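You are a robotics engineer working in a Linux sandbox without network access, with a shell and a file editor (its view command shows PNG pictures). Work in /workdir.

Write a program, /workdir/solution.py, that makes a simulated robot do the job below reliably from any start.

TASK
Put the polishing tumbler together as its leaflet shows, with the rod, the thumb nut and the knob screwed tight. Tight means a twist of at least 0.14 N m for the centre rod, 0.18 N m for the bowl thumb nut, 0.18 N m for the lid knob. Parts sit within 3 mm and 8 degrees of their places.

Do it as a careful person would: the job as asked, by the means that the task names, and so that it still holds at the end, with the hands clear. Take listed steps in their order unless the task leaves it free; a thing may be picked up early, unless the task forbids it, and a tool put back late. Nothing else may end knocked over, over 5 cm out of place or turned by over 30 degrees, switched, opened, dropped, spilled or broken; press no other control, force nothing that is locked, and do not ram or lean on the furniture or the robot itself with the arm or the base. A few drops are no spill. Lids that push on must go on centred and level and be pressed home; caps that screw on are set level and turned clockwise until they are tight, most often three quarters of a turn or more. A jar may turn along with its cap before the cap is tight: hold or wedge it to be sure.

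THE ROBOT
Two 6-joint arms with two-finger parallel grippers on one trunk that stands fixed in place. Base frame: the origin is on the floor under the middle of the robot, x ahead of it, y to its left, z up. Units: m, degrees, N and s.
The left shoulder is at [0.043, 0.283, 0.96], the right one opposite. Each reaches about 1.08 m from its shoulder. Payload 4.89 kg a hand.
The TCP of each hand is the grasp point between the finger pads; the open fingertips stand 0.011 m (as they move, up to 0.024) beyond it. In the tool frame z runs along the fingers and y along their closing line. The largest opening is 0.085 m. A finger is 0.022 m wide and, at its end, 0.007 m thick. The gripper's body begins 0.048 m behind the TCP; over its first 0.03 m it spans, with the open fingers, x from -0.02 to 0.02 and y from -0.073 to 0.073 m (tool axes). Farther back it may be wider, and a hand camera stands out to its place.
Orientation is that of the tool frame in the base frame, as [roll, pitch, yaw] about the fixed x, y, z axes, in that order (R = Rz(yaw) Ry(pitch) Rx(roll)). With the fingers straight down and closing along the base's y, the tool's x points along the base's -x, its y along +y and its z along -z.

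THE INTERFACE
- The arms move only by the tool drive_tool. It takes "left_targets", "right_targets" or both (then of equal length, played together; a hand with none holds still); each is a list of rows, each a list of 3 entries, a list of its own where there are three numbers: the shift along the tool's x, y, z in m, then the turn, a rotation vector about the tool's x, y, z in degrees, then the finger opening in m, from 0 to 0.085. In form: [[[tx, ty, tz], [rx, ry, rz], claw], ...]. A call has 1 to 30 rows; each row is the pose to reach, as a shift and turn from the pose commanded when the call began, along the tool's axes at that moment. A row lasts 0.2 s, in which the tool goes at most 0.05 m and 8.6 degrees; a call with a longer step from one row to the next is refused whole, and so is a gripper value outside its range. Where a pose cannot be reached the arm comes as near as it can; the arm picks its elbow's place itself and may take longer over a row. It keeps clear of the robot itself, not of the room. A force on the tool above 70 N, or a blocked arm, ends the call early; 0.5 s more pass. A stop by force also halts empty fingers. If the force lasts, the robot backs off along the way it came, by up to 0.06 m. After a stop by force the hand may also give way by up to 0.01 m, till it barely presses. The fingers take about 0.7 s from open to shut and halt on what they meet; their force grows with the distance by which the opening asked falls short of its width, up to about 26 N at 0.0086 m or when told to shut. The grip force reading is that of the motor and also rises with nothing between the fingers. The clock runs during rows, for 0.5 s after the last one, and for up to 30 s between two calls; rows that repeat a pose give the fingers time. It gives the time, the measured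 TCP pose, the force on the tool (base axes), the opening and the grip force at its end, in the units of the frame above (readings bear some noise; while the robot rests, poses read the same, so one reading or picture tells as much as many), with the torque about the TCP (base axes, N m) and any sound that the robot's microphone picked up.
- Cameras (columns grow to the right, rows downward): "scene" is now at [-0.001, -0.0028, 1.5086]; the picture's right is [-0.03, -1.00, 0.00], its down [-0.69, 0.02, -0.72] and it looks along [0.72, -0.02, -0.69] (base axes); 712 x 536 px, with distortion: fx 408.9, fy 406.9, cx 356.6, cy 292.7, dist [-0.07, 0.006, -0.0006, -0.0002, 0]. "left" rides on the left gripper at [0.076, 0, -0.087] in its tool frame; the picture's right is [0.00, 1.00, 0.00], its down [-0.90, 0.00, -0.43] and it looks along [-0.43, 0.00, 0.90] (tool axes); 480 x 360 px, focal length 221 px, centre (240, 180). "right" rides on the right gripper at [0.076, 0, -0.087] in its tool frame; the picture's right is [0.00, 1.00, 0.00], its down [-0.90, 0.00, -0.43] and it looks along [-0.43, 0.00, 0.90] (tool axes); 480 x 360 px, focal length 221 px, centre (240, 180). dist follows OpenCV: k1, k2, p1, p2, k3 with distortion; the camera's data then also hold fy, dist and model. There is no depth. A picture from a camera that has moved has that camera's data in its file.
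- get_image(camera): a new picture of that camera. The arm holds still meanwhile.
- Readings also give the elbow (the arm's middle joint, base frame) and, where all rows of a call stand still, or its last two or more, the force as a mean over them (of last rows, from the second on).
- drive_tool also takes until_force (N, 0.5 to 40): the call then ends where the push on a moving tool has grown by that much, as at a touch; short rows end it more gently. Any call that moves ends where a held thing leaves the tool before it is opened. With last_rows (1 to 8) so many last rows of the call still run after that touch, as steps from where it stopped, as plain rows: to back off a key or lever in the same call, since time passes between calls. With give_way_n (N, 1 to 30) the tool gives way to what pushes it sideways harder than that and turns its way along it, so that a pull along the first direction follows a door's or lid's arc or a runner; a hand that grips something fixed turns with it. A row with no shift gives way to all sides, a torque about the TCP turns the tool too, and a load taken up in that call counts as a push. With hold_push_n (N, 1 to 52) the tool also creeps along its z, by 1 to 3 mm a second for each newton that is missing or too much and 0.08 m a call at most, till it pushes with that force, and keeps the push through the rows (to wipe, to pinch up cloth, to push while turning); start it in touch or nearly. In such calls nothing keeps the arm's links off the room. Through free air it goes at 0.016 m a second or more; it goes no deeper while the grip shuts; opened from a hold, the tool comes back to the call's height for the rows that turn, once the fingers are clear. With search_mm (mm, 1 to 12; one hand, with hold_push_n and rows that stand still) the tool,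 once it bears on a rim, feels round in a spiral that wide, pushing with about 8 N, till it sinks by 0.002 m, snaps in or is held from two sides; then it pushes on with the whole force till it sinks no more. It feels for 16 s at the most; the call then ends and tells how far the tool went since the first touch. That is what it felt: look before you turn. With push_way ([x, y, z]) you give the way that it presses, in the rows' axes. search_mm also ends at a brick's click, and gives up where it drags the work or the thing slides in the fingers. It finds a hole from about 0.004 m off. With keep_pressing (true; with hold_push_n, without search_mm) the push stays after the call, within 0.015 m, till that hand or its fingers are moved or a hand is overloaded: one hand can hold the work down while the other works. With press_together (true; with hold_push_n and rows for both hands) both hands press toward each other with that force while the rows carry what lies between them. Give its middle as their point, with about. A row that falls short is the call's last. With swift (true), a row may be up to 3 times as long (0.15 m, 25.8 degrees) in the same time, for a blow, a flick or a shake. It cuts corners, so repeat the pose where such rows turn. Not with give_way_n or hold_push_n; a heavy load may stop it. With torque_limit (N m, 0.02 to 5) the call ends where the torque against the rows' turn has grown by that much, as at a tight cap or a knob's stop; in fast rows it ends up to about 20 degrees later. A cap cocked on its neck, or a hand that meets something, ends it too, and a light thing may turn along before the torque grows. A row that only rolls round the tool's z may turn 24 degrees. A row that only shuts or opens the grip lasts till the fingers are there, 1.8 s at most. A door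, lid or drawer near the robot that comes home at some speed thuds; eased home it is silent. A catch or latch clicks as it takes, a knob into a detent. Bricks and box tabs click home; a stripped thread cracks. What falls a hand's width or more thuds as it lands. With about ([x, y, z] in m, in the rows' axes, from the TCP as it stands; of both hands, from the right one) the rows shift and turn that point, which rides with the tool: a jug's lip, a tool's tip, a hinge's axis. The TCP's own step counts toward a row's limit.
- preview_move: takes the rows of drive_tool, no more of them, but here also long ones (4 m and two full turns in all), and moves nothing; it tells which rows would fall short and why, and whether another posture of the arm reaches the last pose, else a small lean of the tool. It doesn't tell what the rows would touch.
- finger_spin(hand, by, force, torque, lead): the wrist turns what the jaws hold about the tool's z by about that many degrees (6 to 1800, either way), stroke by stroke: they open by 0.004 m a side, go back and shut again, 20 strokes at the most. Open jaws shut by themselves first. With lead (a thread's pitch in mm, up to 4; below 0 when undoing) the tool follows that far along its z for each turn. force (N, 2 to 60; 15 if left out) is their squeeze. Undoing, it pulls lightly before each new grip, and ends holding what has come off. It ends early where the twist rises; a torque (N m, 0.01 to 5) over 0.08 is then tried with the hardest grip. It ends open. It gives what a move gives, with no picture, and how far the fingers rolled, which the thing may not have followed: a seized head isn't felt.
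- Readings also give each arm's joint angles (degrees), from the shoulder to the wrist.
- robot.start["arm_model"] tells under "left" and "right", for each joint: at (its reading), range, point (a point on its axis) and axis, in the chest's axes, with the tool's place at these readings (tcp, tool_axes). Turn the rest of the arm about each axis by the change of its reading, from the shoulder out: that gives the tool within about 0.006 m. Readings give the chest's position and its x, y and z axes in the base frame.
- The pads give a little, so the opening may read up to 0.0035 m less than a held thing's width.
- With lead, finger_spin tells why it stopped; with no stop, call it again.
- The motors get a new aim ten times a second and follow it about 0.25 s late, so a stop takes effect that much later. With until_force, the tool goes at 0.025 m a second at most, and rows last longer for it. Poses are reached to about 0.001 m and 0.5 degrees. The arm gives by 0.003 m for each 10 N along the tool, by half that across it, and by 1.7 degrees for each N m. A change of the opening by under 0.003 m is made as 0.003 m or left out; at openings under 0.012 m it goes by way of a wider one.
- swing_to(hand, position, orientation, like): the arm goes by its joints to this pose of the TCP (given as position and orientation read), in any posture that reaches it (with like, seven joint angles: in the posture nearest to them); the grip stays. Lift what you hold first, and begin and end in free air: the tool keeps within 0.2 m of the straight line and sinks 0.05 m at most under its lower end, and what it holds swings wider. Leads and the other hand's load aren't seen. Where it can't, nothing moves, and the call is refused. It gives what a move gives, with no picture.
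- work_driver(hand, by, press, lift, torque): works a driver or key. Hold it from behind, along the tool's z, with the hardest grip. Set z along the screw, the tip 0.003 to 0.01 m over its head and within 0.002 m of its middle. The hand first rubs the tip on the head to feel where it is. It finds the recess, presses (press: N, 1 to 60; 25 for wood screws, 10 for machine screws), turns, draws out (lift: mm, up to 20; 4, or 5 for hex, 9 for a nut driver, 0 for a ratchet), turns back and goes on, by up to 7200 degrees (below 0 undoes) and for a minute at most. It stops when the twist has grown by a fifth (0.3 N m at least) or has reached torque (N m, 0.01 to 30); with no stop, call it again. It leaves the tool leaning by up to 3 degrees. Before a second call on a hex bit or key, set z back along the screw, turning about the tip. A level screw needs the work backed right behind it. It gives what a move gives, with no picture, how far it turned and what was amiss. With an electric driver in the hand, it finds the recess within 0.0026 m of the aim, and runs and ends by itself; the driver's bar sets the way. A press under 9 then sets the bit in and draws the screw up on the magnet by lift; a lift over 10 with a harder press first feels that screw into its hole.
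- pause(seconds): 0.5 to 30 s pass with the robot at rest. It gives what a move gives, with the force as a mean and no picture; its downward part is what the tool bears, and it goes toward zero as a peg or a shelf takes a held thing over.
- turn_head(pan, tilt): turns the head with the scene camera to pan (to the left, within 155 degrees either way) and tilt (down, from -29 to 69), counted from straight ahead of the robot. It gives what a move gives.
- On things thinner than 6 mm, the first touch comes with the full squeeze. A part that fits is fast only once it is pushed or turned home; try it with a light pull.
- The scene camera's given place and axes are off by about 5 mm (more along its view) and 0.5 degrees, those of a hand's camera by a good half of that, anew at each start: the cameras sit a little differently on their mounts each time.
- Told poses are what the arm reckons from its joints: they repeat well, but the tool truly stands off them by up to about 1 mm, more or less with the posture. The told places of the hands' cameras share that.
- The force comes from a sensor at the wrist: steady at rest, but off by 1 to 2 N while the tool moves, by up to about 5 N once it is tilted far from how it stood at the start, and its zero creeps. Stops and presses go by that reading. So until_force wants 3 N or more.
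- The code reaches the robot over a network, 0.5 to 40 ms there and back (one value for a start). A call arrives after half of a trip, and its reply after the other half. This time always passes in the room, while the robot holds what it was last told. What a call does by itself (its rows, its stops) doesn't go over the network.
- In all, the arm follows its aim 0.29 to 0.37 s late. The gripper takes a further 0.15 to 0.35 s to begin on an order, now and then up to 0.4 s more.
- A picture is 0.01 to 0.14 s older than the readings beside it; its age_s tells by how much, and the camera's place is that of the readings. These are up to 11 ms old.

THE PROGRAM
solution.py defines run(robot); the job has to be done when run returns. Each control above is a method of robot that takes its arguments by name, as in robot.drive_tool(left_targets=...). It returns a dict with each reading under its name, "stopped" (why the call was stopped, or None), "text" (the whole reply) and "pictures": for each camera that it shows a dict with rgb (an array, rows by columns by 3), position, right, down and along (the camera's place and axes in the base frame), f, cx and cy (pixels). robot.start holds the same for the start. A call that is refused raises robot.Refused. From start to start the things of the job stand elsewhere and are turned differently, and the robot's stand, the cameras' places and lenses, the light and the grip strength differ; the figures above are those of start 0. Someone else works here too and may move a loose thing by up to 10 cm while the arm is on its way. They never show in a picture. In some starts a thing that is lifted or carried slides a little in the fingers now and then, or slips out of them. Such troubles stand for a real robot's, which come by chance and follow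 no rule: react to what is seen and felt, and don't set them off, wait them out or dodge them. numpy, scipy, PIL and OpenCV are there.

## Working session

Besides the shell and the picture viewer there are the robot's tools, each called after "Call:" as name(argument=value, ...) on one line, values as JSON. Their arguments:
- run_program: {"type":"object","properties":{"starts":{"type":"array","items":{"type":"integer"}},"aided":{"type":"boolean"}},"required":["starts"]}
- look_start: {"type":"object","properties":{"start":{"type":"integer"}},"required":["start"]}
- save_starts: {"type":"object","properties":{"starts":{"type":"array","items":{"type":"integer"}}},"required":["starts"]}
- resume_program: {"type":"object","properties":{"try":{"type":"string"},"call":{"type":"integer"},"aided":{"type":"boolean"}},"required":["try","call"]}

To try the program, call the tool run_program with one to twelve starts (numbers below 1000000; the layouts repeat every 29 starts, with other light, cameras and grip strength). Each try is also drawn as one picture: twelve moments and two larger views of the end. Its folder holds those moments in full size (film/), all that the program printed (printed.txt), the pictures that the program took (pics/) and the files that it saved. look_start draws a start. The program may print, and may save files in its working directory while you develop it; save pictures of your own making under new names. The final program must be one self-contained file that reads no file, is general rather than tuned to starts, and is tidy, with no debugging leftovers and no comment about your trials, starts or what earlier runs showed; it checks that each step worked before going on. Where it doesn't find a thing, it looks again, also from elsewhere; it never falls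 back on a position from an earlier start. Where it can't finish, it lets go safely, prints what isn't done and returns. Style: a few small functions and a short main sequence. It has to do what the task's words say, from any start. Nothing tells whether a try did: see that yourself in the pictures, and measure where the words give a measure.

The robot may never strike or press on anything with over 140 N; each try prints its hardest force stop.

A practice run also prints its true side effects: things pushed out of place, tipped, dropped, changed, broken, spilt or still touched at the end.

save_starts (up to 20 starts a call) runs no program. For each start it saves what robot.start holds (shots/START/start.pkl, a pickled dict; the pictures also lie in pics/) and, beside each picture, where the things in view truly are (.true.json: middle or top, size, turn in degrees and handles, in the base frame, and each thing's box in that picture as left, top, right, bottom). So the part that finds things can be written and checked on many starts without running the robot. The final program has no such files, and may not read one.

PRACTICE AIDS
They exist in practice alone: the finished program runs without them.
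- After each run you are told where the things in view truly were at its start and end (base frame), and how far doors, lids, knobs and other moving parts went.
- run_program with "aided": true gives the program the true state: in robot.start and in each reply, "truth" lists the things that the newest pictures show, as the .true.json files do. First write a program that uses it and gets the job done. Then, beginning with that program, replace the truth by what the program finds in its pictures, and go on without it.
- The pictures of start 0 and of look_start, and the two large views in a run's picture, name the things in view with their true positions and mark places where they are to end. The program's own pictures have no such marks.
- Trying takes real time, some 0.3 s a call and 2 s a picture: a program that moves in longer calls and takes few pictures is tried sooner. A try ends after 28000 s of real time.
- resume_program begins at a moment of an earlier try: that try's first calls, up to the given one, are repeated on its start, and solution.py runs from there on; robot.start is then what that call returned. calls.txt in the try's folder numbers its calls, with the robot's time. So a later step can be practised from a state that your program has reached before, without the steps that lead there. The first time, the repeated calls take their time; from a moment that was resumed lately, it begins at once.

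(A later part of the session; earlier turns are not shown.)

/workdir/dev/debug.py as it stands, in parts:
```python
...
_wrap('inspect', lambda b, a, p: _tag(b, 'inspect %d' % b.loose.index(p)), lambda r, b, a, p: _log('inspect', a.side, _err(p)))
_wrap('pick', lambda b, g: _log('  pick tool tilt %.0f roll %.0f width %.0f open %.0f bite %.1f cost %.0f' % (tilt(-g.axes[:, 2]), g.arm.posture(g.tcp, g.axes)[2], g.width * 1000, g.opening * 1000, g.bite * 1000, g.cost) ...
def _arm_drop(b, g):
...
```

```bash
cd /workdir/runs; for s in 116 51 55 48 45; do echo "== $s"; sed -n '/FELT cushion/,/FELT centre/p' 029_start$s/printed.txt | grep "survey centre\|inspect\|pick tool\|TROUBLE\|held thing left\|gripped" | grep -v "^centre" | sed 's/centre //; s/ turn [-0-9.]*//g; s/stopped in row//; s/; the comm.*//; s/  */ /g; s/^\[ *[0-9]* //; s/ F \[.*\] w/ w/; s/(right hand): the held thing left the tool/LEFT/; s/TROUBLE the rod is not where it was/NOT/; s/inspect right/insp/; s/pick tool/pick/' | cut -c1-100 | grep -v "TROUBLE [0-9]* LEFT" | tr '\n' ';' | cut -c1-2300; echo; done
```

```text
== 116
#238] insp bowl at [ 932.4 -273.3 8. ] tilt 0 hd 0 sc 0.80 | ERR [-0.6 0.7 0. ] tilt 0;#238] pick tilt 0 roll 1 width 44 open 56 bite 12.0 cost 62;#242] gripped w 44.1 [ 932.4 -273.3 69.7];#259] insp rod at [1090.1 -325.1 12.5] tilt 90 hd -126 sc 0.65 | ERR [ 0.2 -0.3 0.5] tilt 90;#259] pick tilt 31 roll -61 width 25 open 37 bite 8.6 cost 132;#263] gripped w 25.0 [1077.5 -333.6 32.4];#264] r drive_tool [] [1070.8 -333. 177.3] w 0.0 5 LEFT;#285] survey rod at [1106.6 -69.1 12.5] tilt 90 hd 80 sc 0.32;#285] survey rod at [861.4 -48.9 75.4] tilt 27 hd 139 sc 0.43;#297] NOT;#315] survey rod at [1107.8 -104.3 12.5] tilt 90 hd 81 sc 0.29;#328] NOT;#347] survey rod at [1104.2 -16.7 14.9] tilt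 95 hd 76 sc 0.46;#347] survey rod at [856.1 -35.3 79.6] tilt 23 hd -167 sc 0.31;#364] NOT;#383] survey rod at [1108.2 -65.4 12.5] tilt 90 hd 82 sc 0.30;#396] NOT;#415] survey rod at [1108.2 -104.3 12.5] tilt 90 hd 81 sc 0.30;#415] survey rod at [866.3 -43.6 77.6] tilt 32 hd 162 sc 0.38;#427] NOT;#445] survey rod at [1110.4 -115.5 12.5] tilt 90 hd 82 sc 0.31;#458] NOT;#477] survey rod at [1116.7 -113.8 12. ] tilt 77 hd 93 sc 0.33;#477] survey rod at [846.1 -37.3 73.9] tilt 0 hd 0 sc 0.41;#489] insp rod at [847. -40.7 112.1] tilt 164 hd 43 sc 0.38 | ERR [-243.2 236.4 56.2] tilt 90;#495] insp rod at [847.7 -40.4 112. ] tilt 166 hd 44 sc 0.36 | ERR [-243.6 236. 55.9] tilt 90;#502] NOT;#521] survey rod at [1100.1 -315.2 12.5] tilt 90 hd 88 sc 0.46;#521] survey rod at [909. -63.5 101.8] tilt 49 hd 164 sc 0.23;#535] insp rod at [1096.3 -314.1 12.5] tilt 90 hd 86 sc 0.50 | ERR [ 0.1 -0.7 -0.5] tilt 90;#535] pick tilt 36 roll 92 width 6 open 18 bite 4.0 cost 284;#539] gripped w 8.2 [1086.9 -272.2 29.6];#557] insp rod at [795.8 68.7 12.5] tilt 90 hd -147 sc 0.67 | ERR [ 0.6 0.2 -0.5] tilt 90;#557] pick tilt 36 roll -9 width 6 open 18 bite 11.1 cost 115;#561] gripped w 7.4 [749.8 38.4 26.7];#578] insp rod at [750.5 38.7 0. ] tilt 0 hd 0 sc 0.71 | ERR [-0.5 -0.3 0.5] tilt 0;#578] pick tilt 0 roll 39 width 25 open 37 bite 9.0 cost 47;#582] gripped w 25.0 [750.4 38.7 42.2];

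== 51
#292] insp rod at [ 926.2 -366.5 20.5] tilt 90 hd 2 sc 0.56 | ERR [-1.3 -0.1 0.5] tilt 90;#292] pick tilt 36 roll -6 width 6 open 18 bite 11.2 cost 141;#296] gripped w 5.6 [ 990.7 -364.4 34.9];#314] NOT;#333] survey rod at [1036.5 150.6 12.5] tilt 90 hd 70 sc 0.41;#333] survey rod at [835.5 -35.7 85.5] tilt 15 hd 173 sc 0.38;#353] inspect left rod at [1043.9 148.3 19.9] tilt 101 hd 79 sc 0.38 | ERR [238. 544.2 -9.6] tilt 90;#359] NOT;#377] survey rod at [1027.1 100.3 12.5] tilt 90 hd 73 sc 0.32;#377] survey rod at [838.4 -41.6 84.1] tilt 26 hd 135 sc 0.37;#389] insp rod at [833.6 -36.4 112.5] tilt 170 hd 49 sc 0.38 | ERR [ 24.5 322.3 47.7] tilt 90;#395] insp rod at [833.4 -36.5 112.3] tilt 169 hd 49 sc 0.37 | ERR [ 24.7 322.7 47.5] tilt 90;#409] NOT;#427] survey rod at [1034.5 151.2 12.5] tilt 90 hd 69 sc 0.41;#427] survey rod at [840.9 -42. 85.5] tilt 31 hd 144 sc 0.39;#447] inspect left rod at [1044.4 148.1 19.1] tilt 100 hd 80 sc 0.37 | ERR [238.3 544.2 -10. ] tilt ;#453] inspect left rod at [1043.2 148.7 23.7] tilt 101 hd 79 sc 0.38 | ERR [237.7 544.5 -6.1] tilt 9;#453] pick tilt 30 roll 87 width 25 open 37 bite 3.2 cost 281;#457] TROUBLE the fingers met something on their way to the rod;#477] survey rod at [1025.4 64.4 12.5] tilt 90 hd 77 sc 0.28;#477] survey rod at [832.7 32.9 91.9] tilt 26 hd -127 sc 0.24;#497] NOT;#516] survey rod at [ 859. -353.6 12.2] tilt 84 hd -178 sc 0.48;#516] survey rod at [842.4 -35.3 83.7] tilt 28 hd -174 sc 0.43;#529] insp rod at [ 859.6 -351.9 12.5] tilt 90 hd -176 sc 0.37 | ERR [ 1.2 -1.8 -8.5] tilt 90;#529] pick tilt 0 roll -9 width 6 open 18 bite 3.7 cost 145;#533] gripped w 5.2 [ 799.9 -355.8 33. ];#534] r drive_tool [] [ 798.7 -355.9 139.1] w 0.0 4 LEFT;#554] survey rod at [1042.8 201.8 12.5] tilt 90 hd -89 sc 0.30;#574] NOT;#592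] survey rod at [ 852.5 -350.3 15.7] tilt 90 hd -177 sc 0.46;#592] survey rod at [837.5 -41.1 84.5] tilt 24 hd 131 sc 0.41;#605] insp rod at [ 853.8 -342.3 22.9] tilt 95 hd -170 sc 0.35 | ERR [0.1 0.2 1.8] tilt 99;#605] pick tilt 41 roll -14 width 25 open 37 bite 11.7 cost 130;#609] gripped w 24.8 [ 836.1 -345.3 40.2];#625] insp rod at [724.7 20.6 0. ] tilt 0 hd 0 sc 0.76 | ERR [-0.3 -0.4 0.5] tilt 0;#625] pick tilt 0 roll 39 width 25 open 37 bite 9.0 cost 47;#629] gripped w 24.8 [724.5 20.6 42.

== 55
#263] insp rod at [ 972.7 -536. 20.5] tilt 90 hd 69 sc 0.55 | ERR [-0.3 -1.5 0.5] tilt 90;#263] pick tilt 5 roll 96 width 25 open 37 bite 7.0 cost 65;#267] gripped w 24.8 [ 976. -523.5 36.8];#270] r drive_tool [] [ 762.6 -174.6 58.7] w 0.0 8 LEFT;#291] survey rod at [1051.7 -7.1 16.2] tilt 84 hd 87 sc 0.30;#291] survey rod at [ 891.5 -125. 83.8] tilt 30 hd 149 sc 0.41;#303] insp rod at [ 884.2 -119.9 111.5] tilt 171 hd 100 sc 0.36 | ERR [65. 50.9 27.5] tilt 45;#309] NOT;#327] survey rod at [1055.8 -70. 15.7] tilt 90 hd 84 sc 0.27;#327] survey rod at [ 891.2 -117.9 89.8] tilt 33 hd -178 sc 0.55;#339] insp rod at [ 883.8 -119.8 111.6] tilt 171 hd 80 sc 0.41 | ERR [67. 50.8 27.6] tilt 45;#345] insp rod at [ 883.8 -119.5 111.2] tilt 170 hd 81 sc 0.39 | ERR [67. 52.4 27.5] tilt 45;#352] NOT;#371] survey rod at [1056.9 -88.1 12.5] tilt 90 hd 84 sc 0.29;#386] NOT;#405] survey rod at [ 790.7 -182.4 11. ] tilt 63 hd 43 sc 0.47;#405] survey rod at [ 890.4 -124.2 84.2] tilt 27 hd 149 sc 0.42;#417] insp rod at [ 793.5 -181.1 6.6] tilt 32 hd 44 sc 0.48 | ERR [-7.4 -0.5 4.2] tilt 45;#417] pick tilt 5 roll -35 width 25 open 37 bite 14.1 cost 36;#421] gripped w 24.8 [ 799.6 -175.2 34.8];#437] insp rod at [ 747.8 -127.3 10.4] tilt 58 hd 12 sc 0.48 | ERR [-1.3 -0.1 0.9] tilt 59;#437] pick tilt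 13 roll 0 width 25 open 37 bite 12.7 cost 40;#441] gripped w 24.8 [ 762.6 -124. 33.3];#457] insp rod at [ 858.7 -428.4 22.8] tilt 95 hd 25 sc 0.46 | ERR [-1.2 -0.5 1.9] tilt 99;#457] pick tilt 4 roll 144 width 25 open 37 bite 8.3 cost 56;#461] gripped w 24.8 [ 869.6 -423.2 38. ];#477] insp rod at [ 774.8 -138.9 12.5] tilt 90 hd -159 sc 0.51 | ERR [ 1.2 0.4 -0.5] tilt 90;#477] pick tilt 36 roll -10 width 25 open 37 bite 11.2 cost 74;#481] gripped w 24.8 [ 753.3 -147. 26.9];#482] r drive_tool [] [ 753.4 -146.2 147.7] w 0.0 5 LEFT;#503] survey rod at [ 749.8 -162.9 12.5] tilt 90 hd -160 sc 0.55;#517] insp rod at [ 749.3 -163.9 12.5] tilt 90 hd -161 sc 0.56 | ERR [ 1.1 -0. -0.5] tilt 90;#517] pick tilt 36 roll -9 width 25 open 37 bite 11.1 cost 74;#521] gripped w 24.8 [ 727.3 -171.3 26.9];#537] insp rod at [753.8 -72.3 0. ] tilt 0 hd 0 sc 0.65 | ERR [-0.2 0.7 0.5] tilt 0;#537] pick tilt 0 roll 17 width 25 open 37 bite 9.0 cost 47;#541] gripped w 24.8 [754.1 -72.3 42. ];

== 48
#409] insp rod at [ 920.6 -360.7 20.5] tilt 90 hd 18 sc 0.50 | ERR [-2. -0.2 0.5] tilt 90;#409] pick tilt 5 roll 156 width 25 open 37 bite 7.0 cost 87;#413] gripped w 24.8 [ 934.3 -357.9 38. ];#415] TROUBLE DROP;#435] survey rod at [ 934.1 -351.7 81. ] tilt 153 hd -34 sc 0.49;#435] survey rod at [806.3 48.7 98.4] tilt 32 hd -155 sc 0.24;#448] NOT;#466] survey rod at [1017.2 29.7 12.5] tilt 90 hd -81 sc 0.29;#466] survey rod at [808.6 -3.8 74.7] tilt 26 hd -99 sc 0.41;#478] NOT;#496] survey rod at [ 920.5 -359.3 20.5] tilt 90 hd 20 sc 0.66;#509] insp rod at [ 920.5 -359.5 20.5] tilt 90 hd 20 sc 0.54 | ERR [-1.7 -0.3 -0.5] tilt 90;#509] pick tilt 5 roll 154 width 25 open 37 bite 7.0 cost 91;#513] gripped w 24.8 [ 933.3 -356.4 36.8];#514] r drive_tool [] [ 933.5 -356.2 160. ] w 0.0 5 LEFT;#534] survey rod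 at [ 933.5 -326.3 63.8] tilt 134 hd 3 sc 0.49;#547] insp rod at [ 923.3 -328.2 42.6] tilt 117 hd 3 sc 0.46 | ERR [3. 0.7 7.7] tilt 106;#547] pick tilt 13 roll -2 width 6 open 18 bite 10.6 cost 111;#551] gripped w 5.6 [ 977.1 -329.6 32.4];#570] insp rod at [734.1 55.6 12.5] tilt 90 hd -152 sc 0.68 | ERR [ 0.8 0.7 -0.5] tilt 90;#570] pick tilt 45 roll -2 width 25 open 37 bite 11.2 cost 120;#575] gripped w 24.8 [711.4 43.6 25.4];#591] insp rod at [679.4 80.6 0. ] tilt 0 hd 0 sc 0.73 | ERR [-0.6 0.6 0.5] tilt 0;#591] pick tilt 0 roll 14 width 25 open 37 bite 9.0 cost 47;#595] gripped w 24.8 [679.9 80.8 41.6];

== 45
#228] insp rod at [1095.4 -425.1 14.9] tilt 95 hd -119 sc 0.56 | ERR [1.1 2. 1.8] tilt 99;#228] pick tilt 29 roll -70 width 25 open 37 bite 3.9 cost 187;#232] gripped w 23.8 [1082.4 -429. 34.6];#235] TROUBLE DROP;#255] survey rod at [1039.7 71.6 12.5] tilt 90 hd -85 sc 0.34;#255] survey rod at [850.9 -52.3 77.9] tilt 0 hd 0 sc 0.47;#267] insp rod at [852.2 -50.3 111.7] tilt 175 hd 35 sc 0.36 | ERR [-307.5 524.1 58.3] tilt 99;#273] NOT;#291] survey rod at [1038.1 71.3 25.5] tilt 105 hd -76 sc 0.34;#291] survey rod at [887.5 -6.1 112. ] tilt 109 hd -76 sc 0.21;#311] NOT;#329] survey rod at [1035.5 71.9 25.2] tilt 105 hd -79 sc 0.31;#329] survey rod at [852.9 -38.2 74.2] tilt 19 hd -93 sc 0.44;#341] insp rod at [851.8 -50.8 111.9] tilt 169 hd 83 sc 0.38 | ERR [-310.2 529.8 59.2] tilt 99;#347] NOT;#365] survey rod at [1037.2 -16.5 12.5] tilt 90 hd 91 sc 0.40;#365] survey rod at [842.4 6.9 88. ] tilt 18 hd -136 sc 0.23;#378] insp rod at [1040.1 -16.1 23.2] tilt 103 hd 96 sc 0.39 | ERR [-127.2 599. 4.1] tilt 99;#384] insp rod at [1040.4 -16.8 21.4] tilt 102 hd 96 sc 0.38 | ERR [-127.4 598.5 3.2] tilt 99;#391] NOT;#409] survey rod at [1042.2 71.6 12.5] tilt 90 hd -89 sc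 0.34;#409] survey rod at [857.1 -52.7 81.2] tilt 20 hd 151 sc 0.47;#421] insp rod at [851.8 -51.7 112.3] tilt 165 hd 91 sc 0.37 | ERR [-311.4 531.5 60.2] tilt 99;#427] insp rod at [851.7 -50.9 111.4] tilt 171 hd 88 sc 0.39 | ERR [-311. 528. 58.4] tilt 99;#441] NOT;#459] survey rod at [1206.8 -578.8 16. ] tilt 98 hd 169 sc 0.72;#472] insp rod at [1206.7 -579.9 15.9] tilt 98 hd 169 sc 0.68 | ERR [0.4 0.7 1. ] tilt 99;#478] insp rod at [1207. -579.8 15.9] tilt 98 hd 169 sc 0.63 | ERR [0.7 0.8 1. ] tilt 99;#478] TROUBLE no hand gets at the rod;#497] survey rod at [1036.4 71.4 15. ] tilt 96 hd -82 sc 0.33;#497] survey rod at [864.3 -48.4 78.3] tilt 22 hd -178 sc 0.36;#509] NOT;#527] survey rod at [1029.2 -19.9 16.4] tilt 90 hd -74 sc 0.28;#527] survey rod at [850.2 17.6 91.9] tilt 29 hd -56 sc 0.24;#540] NOT;#559] survey rod at [1024.9 67.9 12.5] tilt 90 hd -79 sc 0.28;#559] survey rod at [859.3 -56.5 87. ] tilt 32 hd 152 sc 0.45;#571] insp rod at [851.9 -51. 111.6] tilt 171 hd 95 sc 0.41 | ERR [-311.7 527.6 58.6] tilt 99;#577] NOT;#595] survey rod at [1042.6 -84.6 5. ] tilt 24 hd -7 sc 0.31;#595] survey r
```

```bash
cd /workdir; ls; ls dev; wc -l dev/main.py dev/debug.py; sed -n 1,420p dev/main.py
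```

```text
dev
pics
runs
shots
solution.py
start0
cache_010_start0.pkl
cache_010_start2.pkl
cache_010_start3.pkl
cache_010_start8.pkl
cache_014_start11.pkl
cache_014_start12.pkl
cache_014_start13.pkl
cache_014_start15.pkl
cache_014_start29.pkl
cache_014_start4.pkl
cache_014_start5.pkl
cache_014_start6.pkl
cache_014_start7.pkl
cache_014_start9.pkl
cache_020_start29.pkl
cache_020_start33.pkl
cache_020_start39.pkl
cache_020_start41.pkl
cache_020_start42.pkl
cache_024_start58.pkl
cache_024_start59.pkl
cache_024_start60.pkl
cache_024_start61.pkl
cache_024_start63.pkl
cache_024_start64.pkl
cache_024_start65.pkl
cache_024_start69.pkl
cache_024_start71.pkl
cache_024_start72.pkl
cache_024_start73.pkl
cache_028_start18.pkl
cache_028_start22.pkl
cache_028_start23.pkl
cache_028_start25.pkl
cal.pkl
collect.py
debug.py
e.py
ed.py
exp1.py
exp2.py
firsts.pkl
lib0.py
logs.py
main.py
main_014.py
main_020.py
main_028.py
mc1.txt
mc2.txt
meas.py
mont.py
o1.txt
o2.txt
o3.txt
o4.txt
o5.txt
rect.py
t1.py
t10.py
t11.py
t12.py
t13.py
t14.py
t15.py
t16.py
t17.py
t18.py
t19.py
t2.py
t20.py
t21.py
t22.py
t23.py
t24.py
t25.py
t26.py
t27.py
t28.py
t29.py
t3.py
t30.py
t31.py
t32.py
t33.py
t34.py
t35.py
t36.py
t4.py
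t5.py
t6.py
t7.py
t8.py
t9.py
vis.py
 1201 dev/main.py
  109 dev/debug.py
 1310 total
"""Put the polishing tumbler together in the order of its leaflet.

The parts are found with the hand cameras, set down by touch, and checked by feeling their height.
Lengths are in metres and angles in degrees; the parts' own sizes are in millimetres.
"""
from dataclasses import dataclass, replace
from itertools import product

import cv2
import numpy as np
from numpy.linalg import norm
from scipy.ndimage import binary_fill_holes, distance_transform_edt, gaussian_filter1d
from scipy.spatial.distance import cdist
from scipy.spatial.transform import Rotation

MM = 0.001
UP = np.array([0.0, 0.0, 1.0])
TABLE_TOP, TABLE_DEPTH, TABLE_WIDTH = 0.74, 0.77, 1.07
BOARD = 8 * MM
CELL = 2.5 * MM
WIDE_OPEN = 0.085
ATTEMPTS = 14


class Trouble(Exception):
    """A step did not go as it should, and is to be tried again."""


class GiveUp(Exception):
    """A step cannot be finished."""


# ---------------------------------------------------------------- geometry

def unit(v):
    return v / np.maximum(norm(v, axis=-1, keepdims=True), 1e-9)


def rot(vector):
    return Rotation.from_rotvec(vector, degrees=True).as_matrix()


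def rz(angle):
    return rot([0, 0, angle])


def heading(v):
    return np.degrees(np.arctan2(v[1], v[0]))


def tilt(axis):
    return heading([axis[2], norm(axis[:2])])


def lean(axis):
    """Rotation vector that takes the vertical to this axis."""
    return rz(heading(axis))[:, 1] * tilt(axis)


def line(start, end, step):
    """Evenly spaced points after the start, up to the end."""
    return np.linspace(start, end, int(norm(end - start) / step) + 2)[1:]


def circle(count):
    angles = np.arange(count) * 2 * np.pi / count
    return np.c_[np.cos(angles), np.sin(angles), np.zeros(count)]


def rings(sizes):
    """Points on circles round the z axis, each given by its radius and height in mm."""
    return np.vstack([radius * circle(48) + height * UP for radius, height in sizes]) * MM


def down(yaw, pitch=0):
    """Tool axes: fingers down, camera toward the yaw, fingertips swung that way by the pitch."""
    return rz(yaw) @ rot([0, 180 - pitch, 0])


def fingertips(opening):
    """How far the fingertips stand beyond the TCP."""
    return 0.0242 - 0.0133 * ((opening - 0.012) / 0.073) ** 2


def tcp_for(point, axes, opening, lowest):
    """TCP that aims the fingers at a point, with their lowest corner at the given height."""
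    beyond = (point[2] - lowest - 0.011 * abs(axes[2, 0])) / -axes[2, 2]
    return point + axes[:, 2] * (beyond - fingertips(opening))


def clearance(tcp, axes, opening, points):
    """Distance in mm from the points to a hand's fingers, body and camera, and from that camera to the boards."""
    tip, gap = fingertips(opening) / MM, opening / 2 / MM
    low, high = np.transpose([[(-11, gap - 7, tip - 20), (11, gap + 9, tip)],
                              [(-11, gap - 7, tip - 38), (11, gap + 15, tip - 20)],
                              [(-18, gap, -48), (18, gap + 35, tip - 38)],
                              [(-20, 12, -95), (20, 70, -48)],
                              [(40, 0, -125), (98, 30, -76)]], (1, 0, 2))
    local = (points[norm(points - tcp, axis=1) < 0.22] - tcp) @ axes / MM
    local[:, 1] = abs(local[:, 1])
    camera = (tcp[2] - TABLE_TOP) / MM + axes[2] @ (76, 0, -87) - 30 * abs(axes[2, 1]) - 28
    boxes = norm(local[:, None] - np.clip(local[:, None], low, high), axis=2)
    barrel = np.hypot(*np.maximum([norm(local[:, :2], axis=1) - 41, local[:, 2] + 78], 0))
    return np.c_[boxes, barrel].min(initial=min(camera, 30))


# ---------------------------------------------------------------- the parts

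@dataclass(frozen=True, eq=False)
class Kind:
    """A kind of part. Heights count from its foot, but those of the foot itself from the table."""
    name: str
    colour: str
    shape: list          # convex pieces of its outline, each a list of circles
    rims: list           # sharp circles inside the outline
    level: float         # height of its bulk
    height: float
    width: float = 0     # between the fingers
    grip: float = 0      # height of the fingertips
    face: float = 0      # top of the gripped section
    seat: float = 0      # height of the foot in the finished tumbler
    above: float = 0     # how far over its seat it is let go
    aside: float = 0     # distance of the grip from its axis
    torque: float = 0    # N m at which it counts as tight


BASE = Kind('base', 'white', [[(76.7, 0), (77.9, 12), (74.3, 30), (69.2, 50)]], [(27.7, 50.4)], 40, 62,
            width=44, grip=38, face=50, aside=48.5)
SPRING = Kind('spring', 'steel', [[(7.7, 1), (7.7, 29)]], [], 15, 30,
              width=17, grip=14, face=30, seat=50)
PLATE = Kind('motor plate', 'black', [[(66, 50), (66, 55)], [(22, 0), (22, 50)], [(16, 55), (16, 77)]], [], 55, 89,
             width=32, grip=58, face=77, seat=30)
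CUSHION = Kind('cushion', 'red', [[(46, 0), (46, 4)]], [(17.3, 4), (17.3, 0)], 2, 4,
               width=30, grip=-2, face=4, seat=85, above=30, aside=31)
ROD = Kind('centre rod', 'steel', [[(12.3, 0), (12.3, 27)], [(3.4, 27), (2.4, 89)]], [], 13, 89,
           width=25, grip=18, face=27, seat=107, above=8, torque=0.14)
BOWL = Kind('bowl', 'yellow', [[(51, 0), (72, 25), (75.3, 70)]], [(4.4, 52)], 65, 70,
            width=44, grip=40, face=52, seat=89)
NUT = Kind('thumb nut', 'yellow', [[(13.6, 5), (13.6, 13.5)], [(9, 0), (9, 4)]], [(4.1, 14), (4.1, 0), (9, 0)], 10, 14,
           width=27.6, grip=3, face=14, seat=141, above=7, torque=0.18)
LID = Kind('lid', 'smoke', [[(77, 7), (77, 9.3)]], [(3.4, 25)], 10, 25,
           width=39, grip=12, face=25, seat=153)
WASHER = Kind('washer', 'red', [[(13, 0.5), (13, 5)]], [], 2.5, 5,
              width=26, grip=0, face=5, seat=178)
KNOB = Kind('knob', 'black', [[(16.8, 5), (16.8, 15), (13.7, 19)], [(11, 0), (11, 4)]],
            [(13.7, 19), (11, 0), (4, 0)], 12, 19, width=33.6, grip=4, face=19, seat=183, above=3, torque=0.18)
LEAFLET = [SPRING] * 4 + [PLATE, CUSHION, ROD, BOWL, NUT, LID, WASHER, KNOB]
LARGE = [BOWL, PLATE, BASE, LID, CUSHION]
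SMALL = [WASHER, NUT, KNOB, ROD, SPRING]
REVERSIBLE = [SPRING, CUSHION, WASHER]
POSTS = 52 * MM * circle(4)
PITCH = 1.25


@dataclass(eq=False)
class Part:
    kind: Kind
    foot: np.ndarray
    axis: np.ndarray
    turn: float = 0      # of the base's posts or the plate's pins
    score: float = 0     # how well it fits the pictures
    felt: bool = False   # whether it is known by touch, as standing too high on its seat

    @property
    def axes(self):
        return rot(lean(self.axis)) @ rz(self.turn)

    @property
    def middle(self):
        return self.at(self.kind.level)

    @property
    def bottom(self):
        return self.points()[:, 2].min()

    @property
    def upright(self):
        return tilt(self.axis) < 1

    @property
    def toppled(self):
        return self.kind in SMALL and not self.upright

    def at(self, height):
        return self.foot + self.axis * height * MM

    def place(self, points):
        return self.foot + points @ self.axes.T

    def points(self):
        kind = self.kind
        hub = [(kind.width / 2, kind.face), (3, kind.height), (3, 0.65 * kind.height)]
        return self.place(rings(sum(kind.shape, hub)))

    def pointing(self, axis):
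        """The part turned about its middle."""
        return replace(self, foot=self.middle - axis * self.kind.level * MM, axis=axis)


# ---------------------------------------------------------------- seeing

def sample(image, pixels):
    return cv2.remap(image, pixels.astype(np.float32), None, cv2.INTER_LINEAR)


def project(picture, points, error=(0,) * 6):
    """Pixels of points; error is the shift (mm) and turn (0.1 degree) of the camera on its mount."""
    axes = np.transpose([picture['right'], picture['down'], picture['along']])
    local = ((points - picture['position']) @ axes - np.multiply(error[:3], MM)) @ rot(np.divide(error[3:], 10))
    flat = local[..., :2] / np.maximum(local[..., 2:], 0.01)
    spread = np.minimum((flat ** 2).sum(axis=-1, keepdims=True), 3)
    k1, k2 = picture.get('dist', (0, 0))[:2]
    focal = picture['f'], picture.get('fy', picture['f'])
    return flat * (1 + k1 * spread + k2 * spread ** 2) * focal + (picture['cx'] - 0.5, picture['cy'] - 0.5)


def chroma(rgb, blur):
    """Logarithms of red and blue over green, and of green."""
    logs = np.log(cv2.GaussianBlur(rgb.astype(np.float32), (0, 0), blur) + 4)
    return logs[..., ::2] - logs[..., 1:2], logs[..., 1]


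def table_tint(rgb):
    """The green of the table as this camera shows it: the greenest of the picture's dull colours."""
    hues, light = chroma(rgb, 1.4)
    hues = hues[(abs(hues @ (1, -1) - 0.22) < 0.26) & (light > np.log(45)) & (rgb.max(axis=2) < 235)]
    tint = np.median(hues[hues.sum(axis=1).argsort()[:len(hues) // 10]], axis=0)
    for spread in (0.06, 0.06, 0.05, 0.04):
        tint = np.median(hues[norm(hues - tint, axis=1) < spread], axis=0)
    return tint


def colour_maps(rgb, tint):
    """For each colour a picture that is 1 where it shows and -1 where it doesn't."""
    hues, light = chroma(rgb, 0.7)
    red, blue = np.moveaxis(hues - tint, 2, 0)
    grey = 0.64 * red + 0.77 * blue     # zero on both the table and the wooden boards
    ground = abs(grey) < 0.04
    grey -= np.median(grey[ground])
    glare = (light - 5.42) / 0.05
    light = light - np.median((light - 1.2 * red)[ground])
    neutral = np.minimum((grey - 0.065) / 0.04, (0.3 - abs(red - 0.15)) / 0.05)
    warm = np.minimum((grey - 0.04) / 0.03, (red - blue) / 0.04)
    tests = {'red': [(red - 0.6) / 0.2],
             'yellow': [(-0.17 - grey) / 0.1],
             'steel': [cv2.morphologyEx(neutral, cv2.MORPH_CLOSE, np.ones((3, 3)))],
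             'black': [neutral, (-0.1 - light) / 0.2],
             'smoke': [(grey - 0.045) / 0.03, (blue - red + 0.02) / 0.04, (light + 0.2) / 0.1, -glare],
             'white': [np.maximum(warm, glare), (blue + 0.08) / 0.05, (light + 0.1) / 0.2],
             'green': [(0.06 - abs(grey)) / 0.03, (0.08 - abs(red + 0.01)) / 0.03, -glare],
             'wood': [(0.09 - abs(grey + 0.03)) / 0.03, (0.17 - abs(blue + 0.27)) / 0.03, (red - 0.06) / 0.03]}
    return {name: np.clip(np.min(test, axis=0), -1, 1).astype(np.float32) for name, test in tests.items()}


class View:
    """A picture from a hand's camera, taken with the fingers wide open."""

    def __init__(self, picture, arm):
        self.picture, self.arm = picture, arm
        self.rgb = cv2.GaussianBlur(picture['rgb'].astype(np.float32), (0, 0), 0.7)
        self.maps = colour_maps(picture['rgb'], arm.tint)
        self.clear = np.ones(self.rgb.shape[:2], np.float32)
        self.clear[208:, :172] = self.clear[208:, 308:] = self.clear[320:] = 0

    def project(self, points):
        return project(self.picture, points, self.arm.mount)

    def hide(self, part):
        """Leave out the pixels of a part that is already accounted for."""
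        for piece in part.kind.shape:
            hull = cv2.convexHull(self.project(part.place(rings(piece))).round().astype(np.int32))
            cv2.fillConvexPoly(self.clear, hull, 0)
            cv2.polylines(self.clear, [hull], True, 0, 7)


def top_view(views, colour, grid):
    """How strongly the views agree on a colour at the points of a grid."""
    total, weights = 0, 0.05
    for view in views:
        pixels = view.project(grid)
        weight = sample(view.clear, pixels) * (0.3 / norm(grid - view.picture['position'], axis=-1)) ** 4
        total, weights = total + weight * sample(view.maps[colour], pixels), weights + weight
    return (total / weights).astype(np.float32)


def best_match(kind, axes, height, views, grid, allowed):
    """The place on the grid, and the one of the axes, where the part's plan fits its colour best."""
    seen = top_view(views, kind.colour, grid + height * UP)
    cells = np.transpose([grid[0, 1] - grid[0, 0], grid[1, 0] - grid[0, 0]]) / CELL ** 2
    pieces, matches = kind.shape if kind is ROD else kind.shape[:1], []
    for axis in axes:
        part = Part(kind, -axis * kind.level * MM, axis)
        pattern = 0
        for piece in pieces:
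            hull = cv2.convexHull((part.place(rings(piece)) @ cells + 40).round().astype(np.int32))
            inside = cv2.fillConvexPoly(np.zeros((81, 81), np.float32), hull, 1)
            around = cv2.dilate(inside, np.ones((9, 9))) - cv2.dilate(inside, np.ones((3, 3)))
            for radius, _ in kind.rims if kind in (BASE, CUSHION) else ():
                cv2.circle(inside, (40, 40), int(radius * MM / CELL), -1, -1)
            pattern += inside / abs(inside).sum() - around / around.sum()
        score = cv2.filter2D(seen, -1, pattern) * allowed / (2 * len(pieces))
        foot = part.foot + grid.reshape(-1, 3)[score.argmax()] + height * UP
        matches.append(replace(part, foot=foot, score=score.max()))
    return max(matches, key=lambda match: match.score)


def border(part, view, piece):
    """Points of a convex piece, in the part's frame, that lie on its border in a view; their pixels and normals."""
    pixels = view.project(part.place(piece))
    hull = cv2.convexHull(pixels.astype(np.float32), returnPoints=False)[:, 0]
    hull = np.r_[hull, hull[0]]
    sides = np.diff(pixels[hull], axis=0)
    way = np.r_[0, (norm(sides, axis=1) + 2).cumsum()]
    stops = np.linspace(0, way[-1], int(min(way[-1] / 4, 100)), endpoint=False)
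    points = [np.interp(stops, way, column) for column in np.c_[piece, pixels][hull].T]
    return np.c_[np.transpose(points), unit(sides[np.searchsorted(way, stops, 'right') - 1, ::-1] * (1, -1))]


def outline(part, view, with_rims):
    """The same for the outline of a whole part."""
    kind = part.kind
    pieces = [rings(piece) for piece in kind.shape]
    if kind is ROD:     # the lower half of its socket mirrors the ground
        pieces[0] = pieces[0][part.place(pieces[0])[:, 2] > part.middle[2] - 2 * MM]
    borders, shown = [border(part, view, piece) for piece in pieces], []
    for own in borders:
        for other in [other for other in borders if other is not own]:
            own = own[((own[:, None, 3:5] - other[:, 3:5]) * other[:, 5:]).sum(axis=2).max(axis=1) > 1]
        shown.append(own)
    from_above = (view.picture['position'] - part.middle) @ part.axis > 0
    for radius, height in kind.rims:
        if with_rims and from_above == (height > 0):
            own = border(part, view, rings([(radius, height)]))
            shown.append(own[(cdist(own[:, 3:5], np.vstack(shown)[:, 3:5]) > 3).all(axis=1)])
    return np.hsplit(np.vstack(shown), [3, 5])


def edges(part, view, reach):
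    """Match the outline to the picture within reach pixels: by colour from afar, then by contrast."""
    sharp = reach < 5 and part.kind.colour != 'steel'
    points, pixels, normals = outline(part, view, sharp)
    steps = np.arange(-reach, reach + 0.1, 0.25)
    lines = pixels[:, None] + steps[:, None] * normals[:, None]
    clear = sample(view.clear, lines) > 0.99
    if sharp:
        strength = norm(gaussian_filter1d(sample(view.rgb, lines), 2, 1, order=1, mode='nearest'), axis=2) - 0.6
    else:
        strength = (sample(view.maps[part.kind.colour], lines) * clear).cumsum(axis=1)
    best = np.arange(len(lines)), strength.argmax(axis=1)
    visible = clear[:, len(steps) // 2]
    found = visible & np.roll(clear, -4, axis=1)[best] & (strength[best] > 0) & (abs(steps[best[1]]) <= reach - 1)
    return view, points[found], normals[found], lines[best][found], visible.sum()


def fit(part, views, freedoms, far=(), calibrate=False):
    """Move a part along the first of x, y, z and two tilts till its outline lies on the views' edges."""
    def posed(x):
        if calibrate:
            views[0].arm.mount = x[5:]
        return replace(part, foot=part.foot + x[:3] * MM).pointing(part.axes @ rot([*x[3:5] * 4, 0]) @ UP)

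    def misfit(x):
        moved = posed(x)
        return np.concatenate([((view.project(moved.place(points)) - pixels) * normals).sum(axis=1)
                               for view, points, normals, pixels, _ in matches])

    x, free = np.zeros(11), np.eye(11)[np.r_[np.arange(5) < freedoms, [calibrate] * 6]]
    prior = np.diag(free @ ([0.01, 0.01, 0.2, 2, 2] + [0.1] * 6))
    for reach in (*far, 12, 9, 7, 6, 5, 5, 4, 3.5, 3, 3, 2.5, 2.5):
        matches = [edges(posed(x), view, reach) for view in views]
        off = misfit(x)
        slopes = np.array([misfit(x + 0.1 * step) - off for step in free]) / 0.1
        weighted = slopes / (1 + (4 * off / reach) ** 2)
        x = x - np.linalg.solve(weighted @ slopes.T + prior, weighted @ off + prior @ free @ x) @ free
    return replace(posed(x), score=np.exp(-misfit(x) ** 2 / 2).sum() / max(sum(m[-1] for m in matches), 60))


def find(kind, views, grid, allowed, height=None):
    """The best-fitting pose of a part that stands or, if it is a long one, lies."""
    fits = [fit(best_match(kind, [UP], height or max(kind.level + 6, 17) * MM, views, grid, allowed), views, 3)]
    if kind in (SPRING, ROD):
        fits.append(fit(best_match(kind, circle(60), height or 15 * MM, views, grid, allowed), views, 5))
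    return max(fits, key=lambda part: part.score)


def merit(part, views):
    """The score of a pose, plus how well the part's colour fills its outline and ends there."""
    steps = []
    for view in views:
        _, pixels, normals = outline(part, view, False)
        lines = pixels + np.multiply.outer((-3, 3), normals)
        inside, outside = sample(view.maps[part.kind.colour], lines)
        steps += list((inside - outside)[sample(view.clear, lines).all(axis=0)])
    return part.score + sum(steps) / max(4 * len(steps), 1)


def any_way_up(part, views):
    """The part as it was found, unless it fits clearly better leaning, on its side or upside down."""
    axes = np.r_[[UP, -UP], *(unit(circle(8) + rise * UP) for rise in (1.6, 0.5, -0.5, -1.6))]
    far = (40, 30, 20) if part.kind in LARGE else (16,)
    poses = sorted((fit(part.pointing(axis), views, 5, far) for axis in axes), key=lambda pose: merit(pose, views))
    other = max((fit(pose, views, 5) for pose in poses[-5:]), key=lambda pose: merit(pose, views))
    return other if other.score > part.score + (0.2 if part.kind is SPRING else 0.045) else part


def settle(part):
    """Take a part that is seen about level, or about on the table or a board, as being just so."""
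    if part.kind in REVERSIBLE and part.axis[2] < 0:
        part = part.pointing(-part.axis)
    if tilt(part.axis) < (5 if part.kind in LARGE else 15):
        part = part.pointing(UP)
    if part.kind in (SPRING, ROD) and abs(part.axis[2]) * part.kind.height < 7:
        part = part.pointing(unit(part.axis * (1, 1, 0)))
    bias = 2.5 * MM * (part.kind is SPRING)     # its underside mirrors the ground
    gap = min((part.bottom - bias - TABLE_TOP - floor for floor in (0, BOARD)), key=abs)
    return replace(part, foot=part.foot - (bias + gap * (gap < 3 * MM)) * UP)


def post_turn(part, views):
    """The turn of the base's four posts, or of the four dots over the plate's pins."""
```

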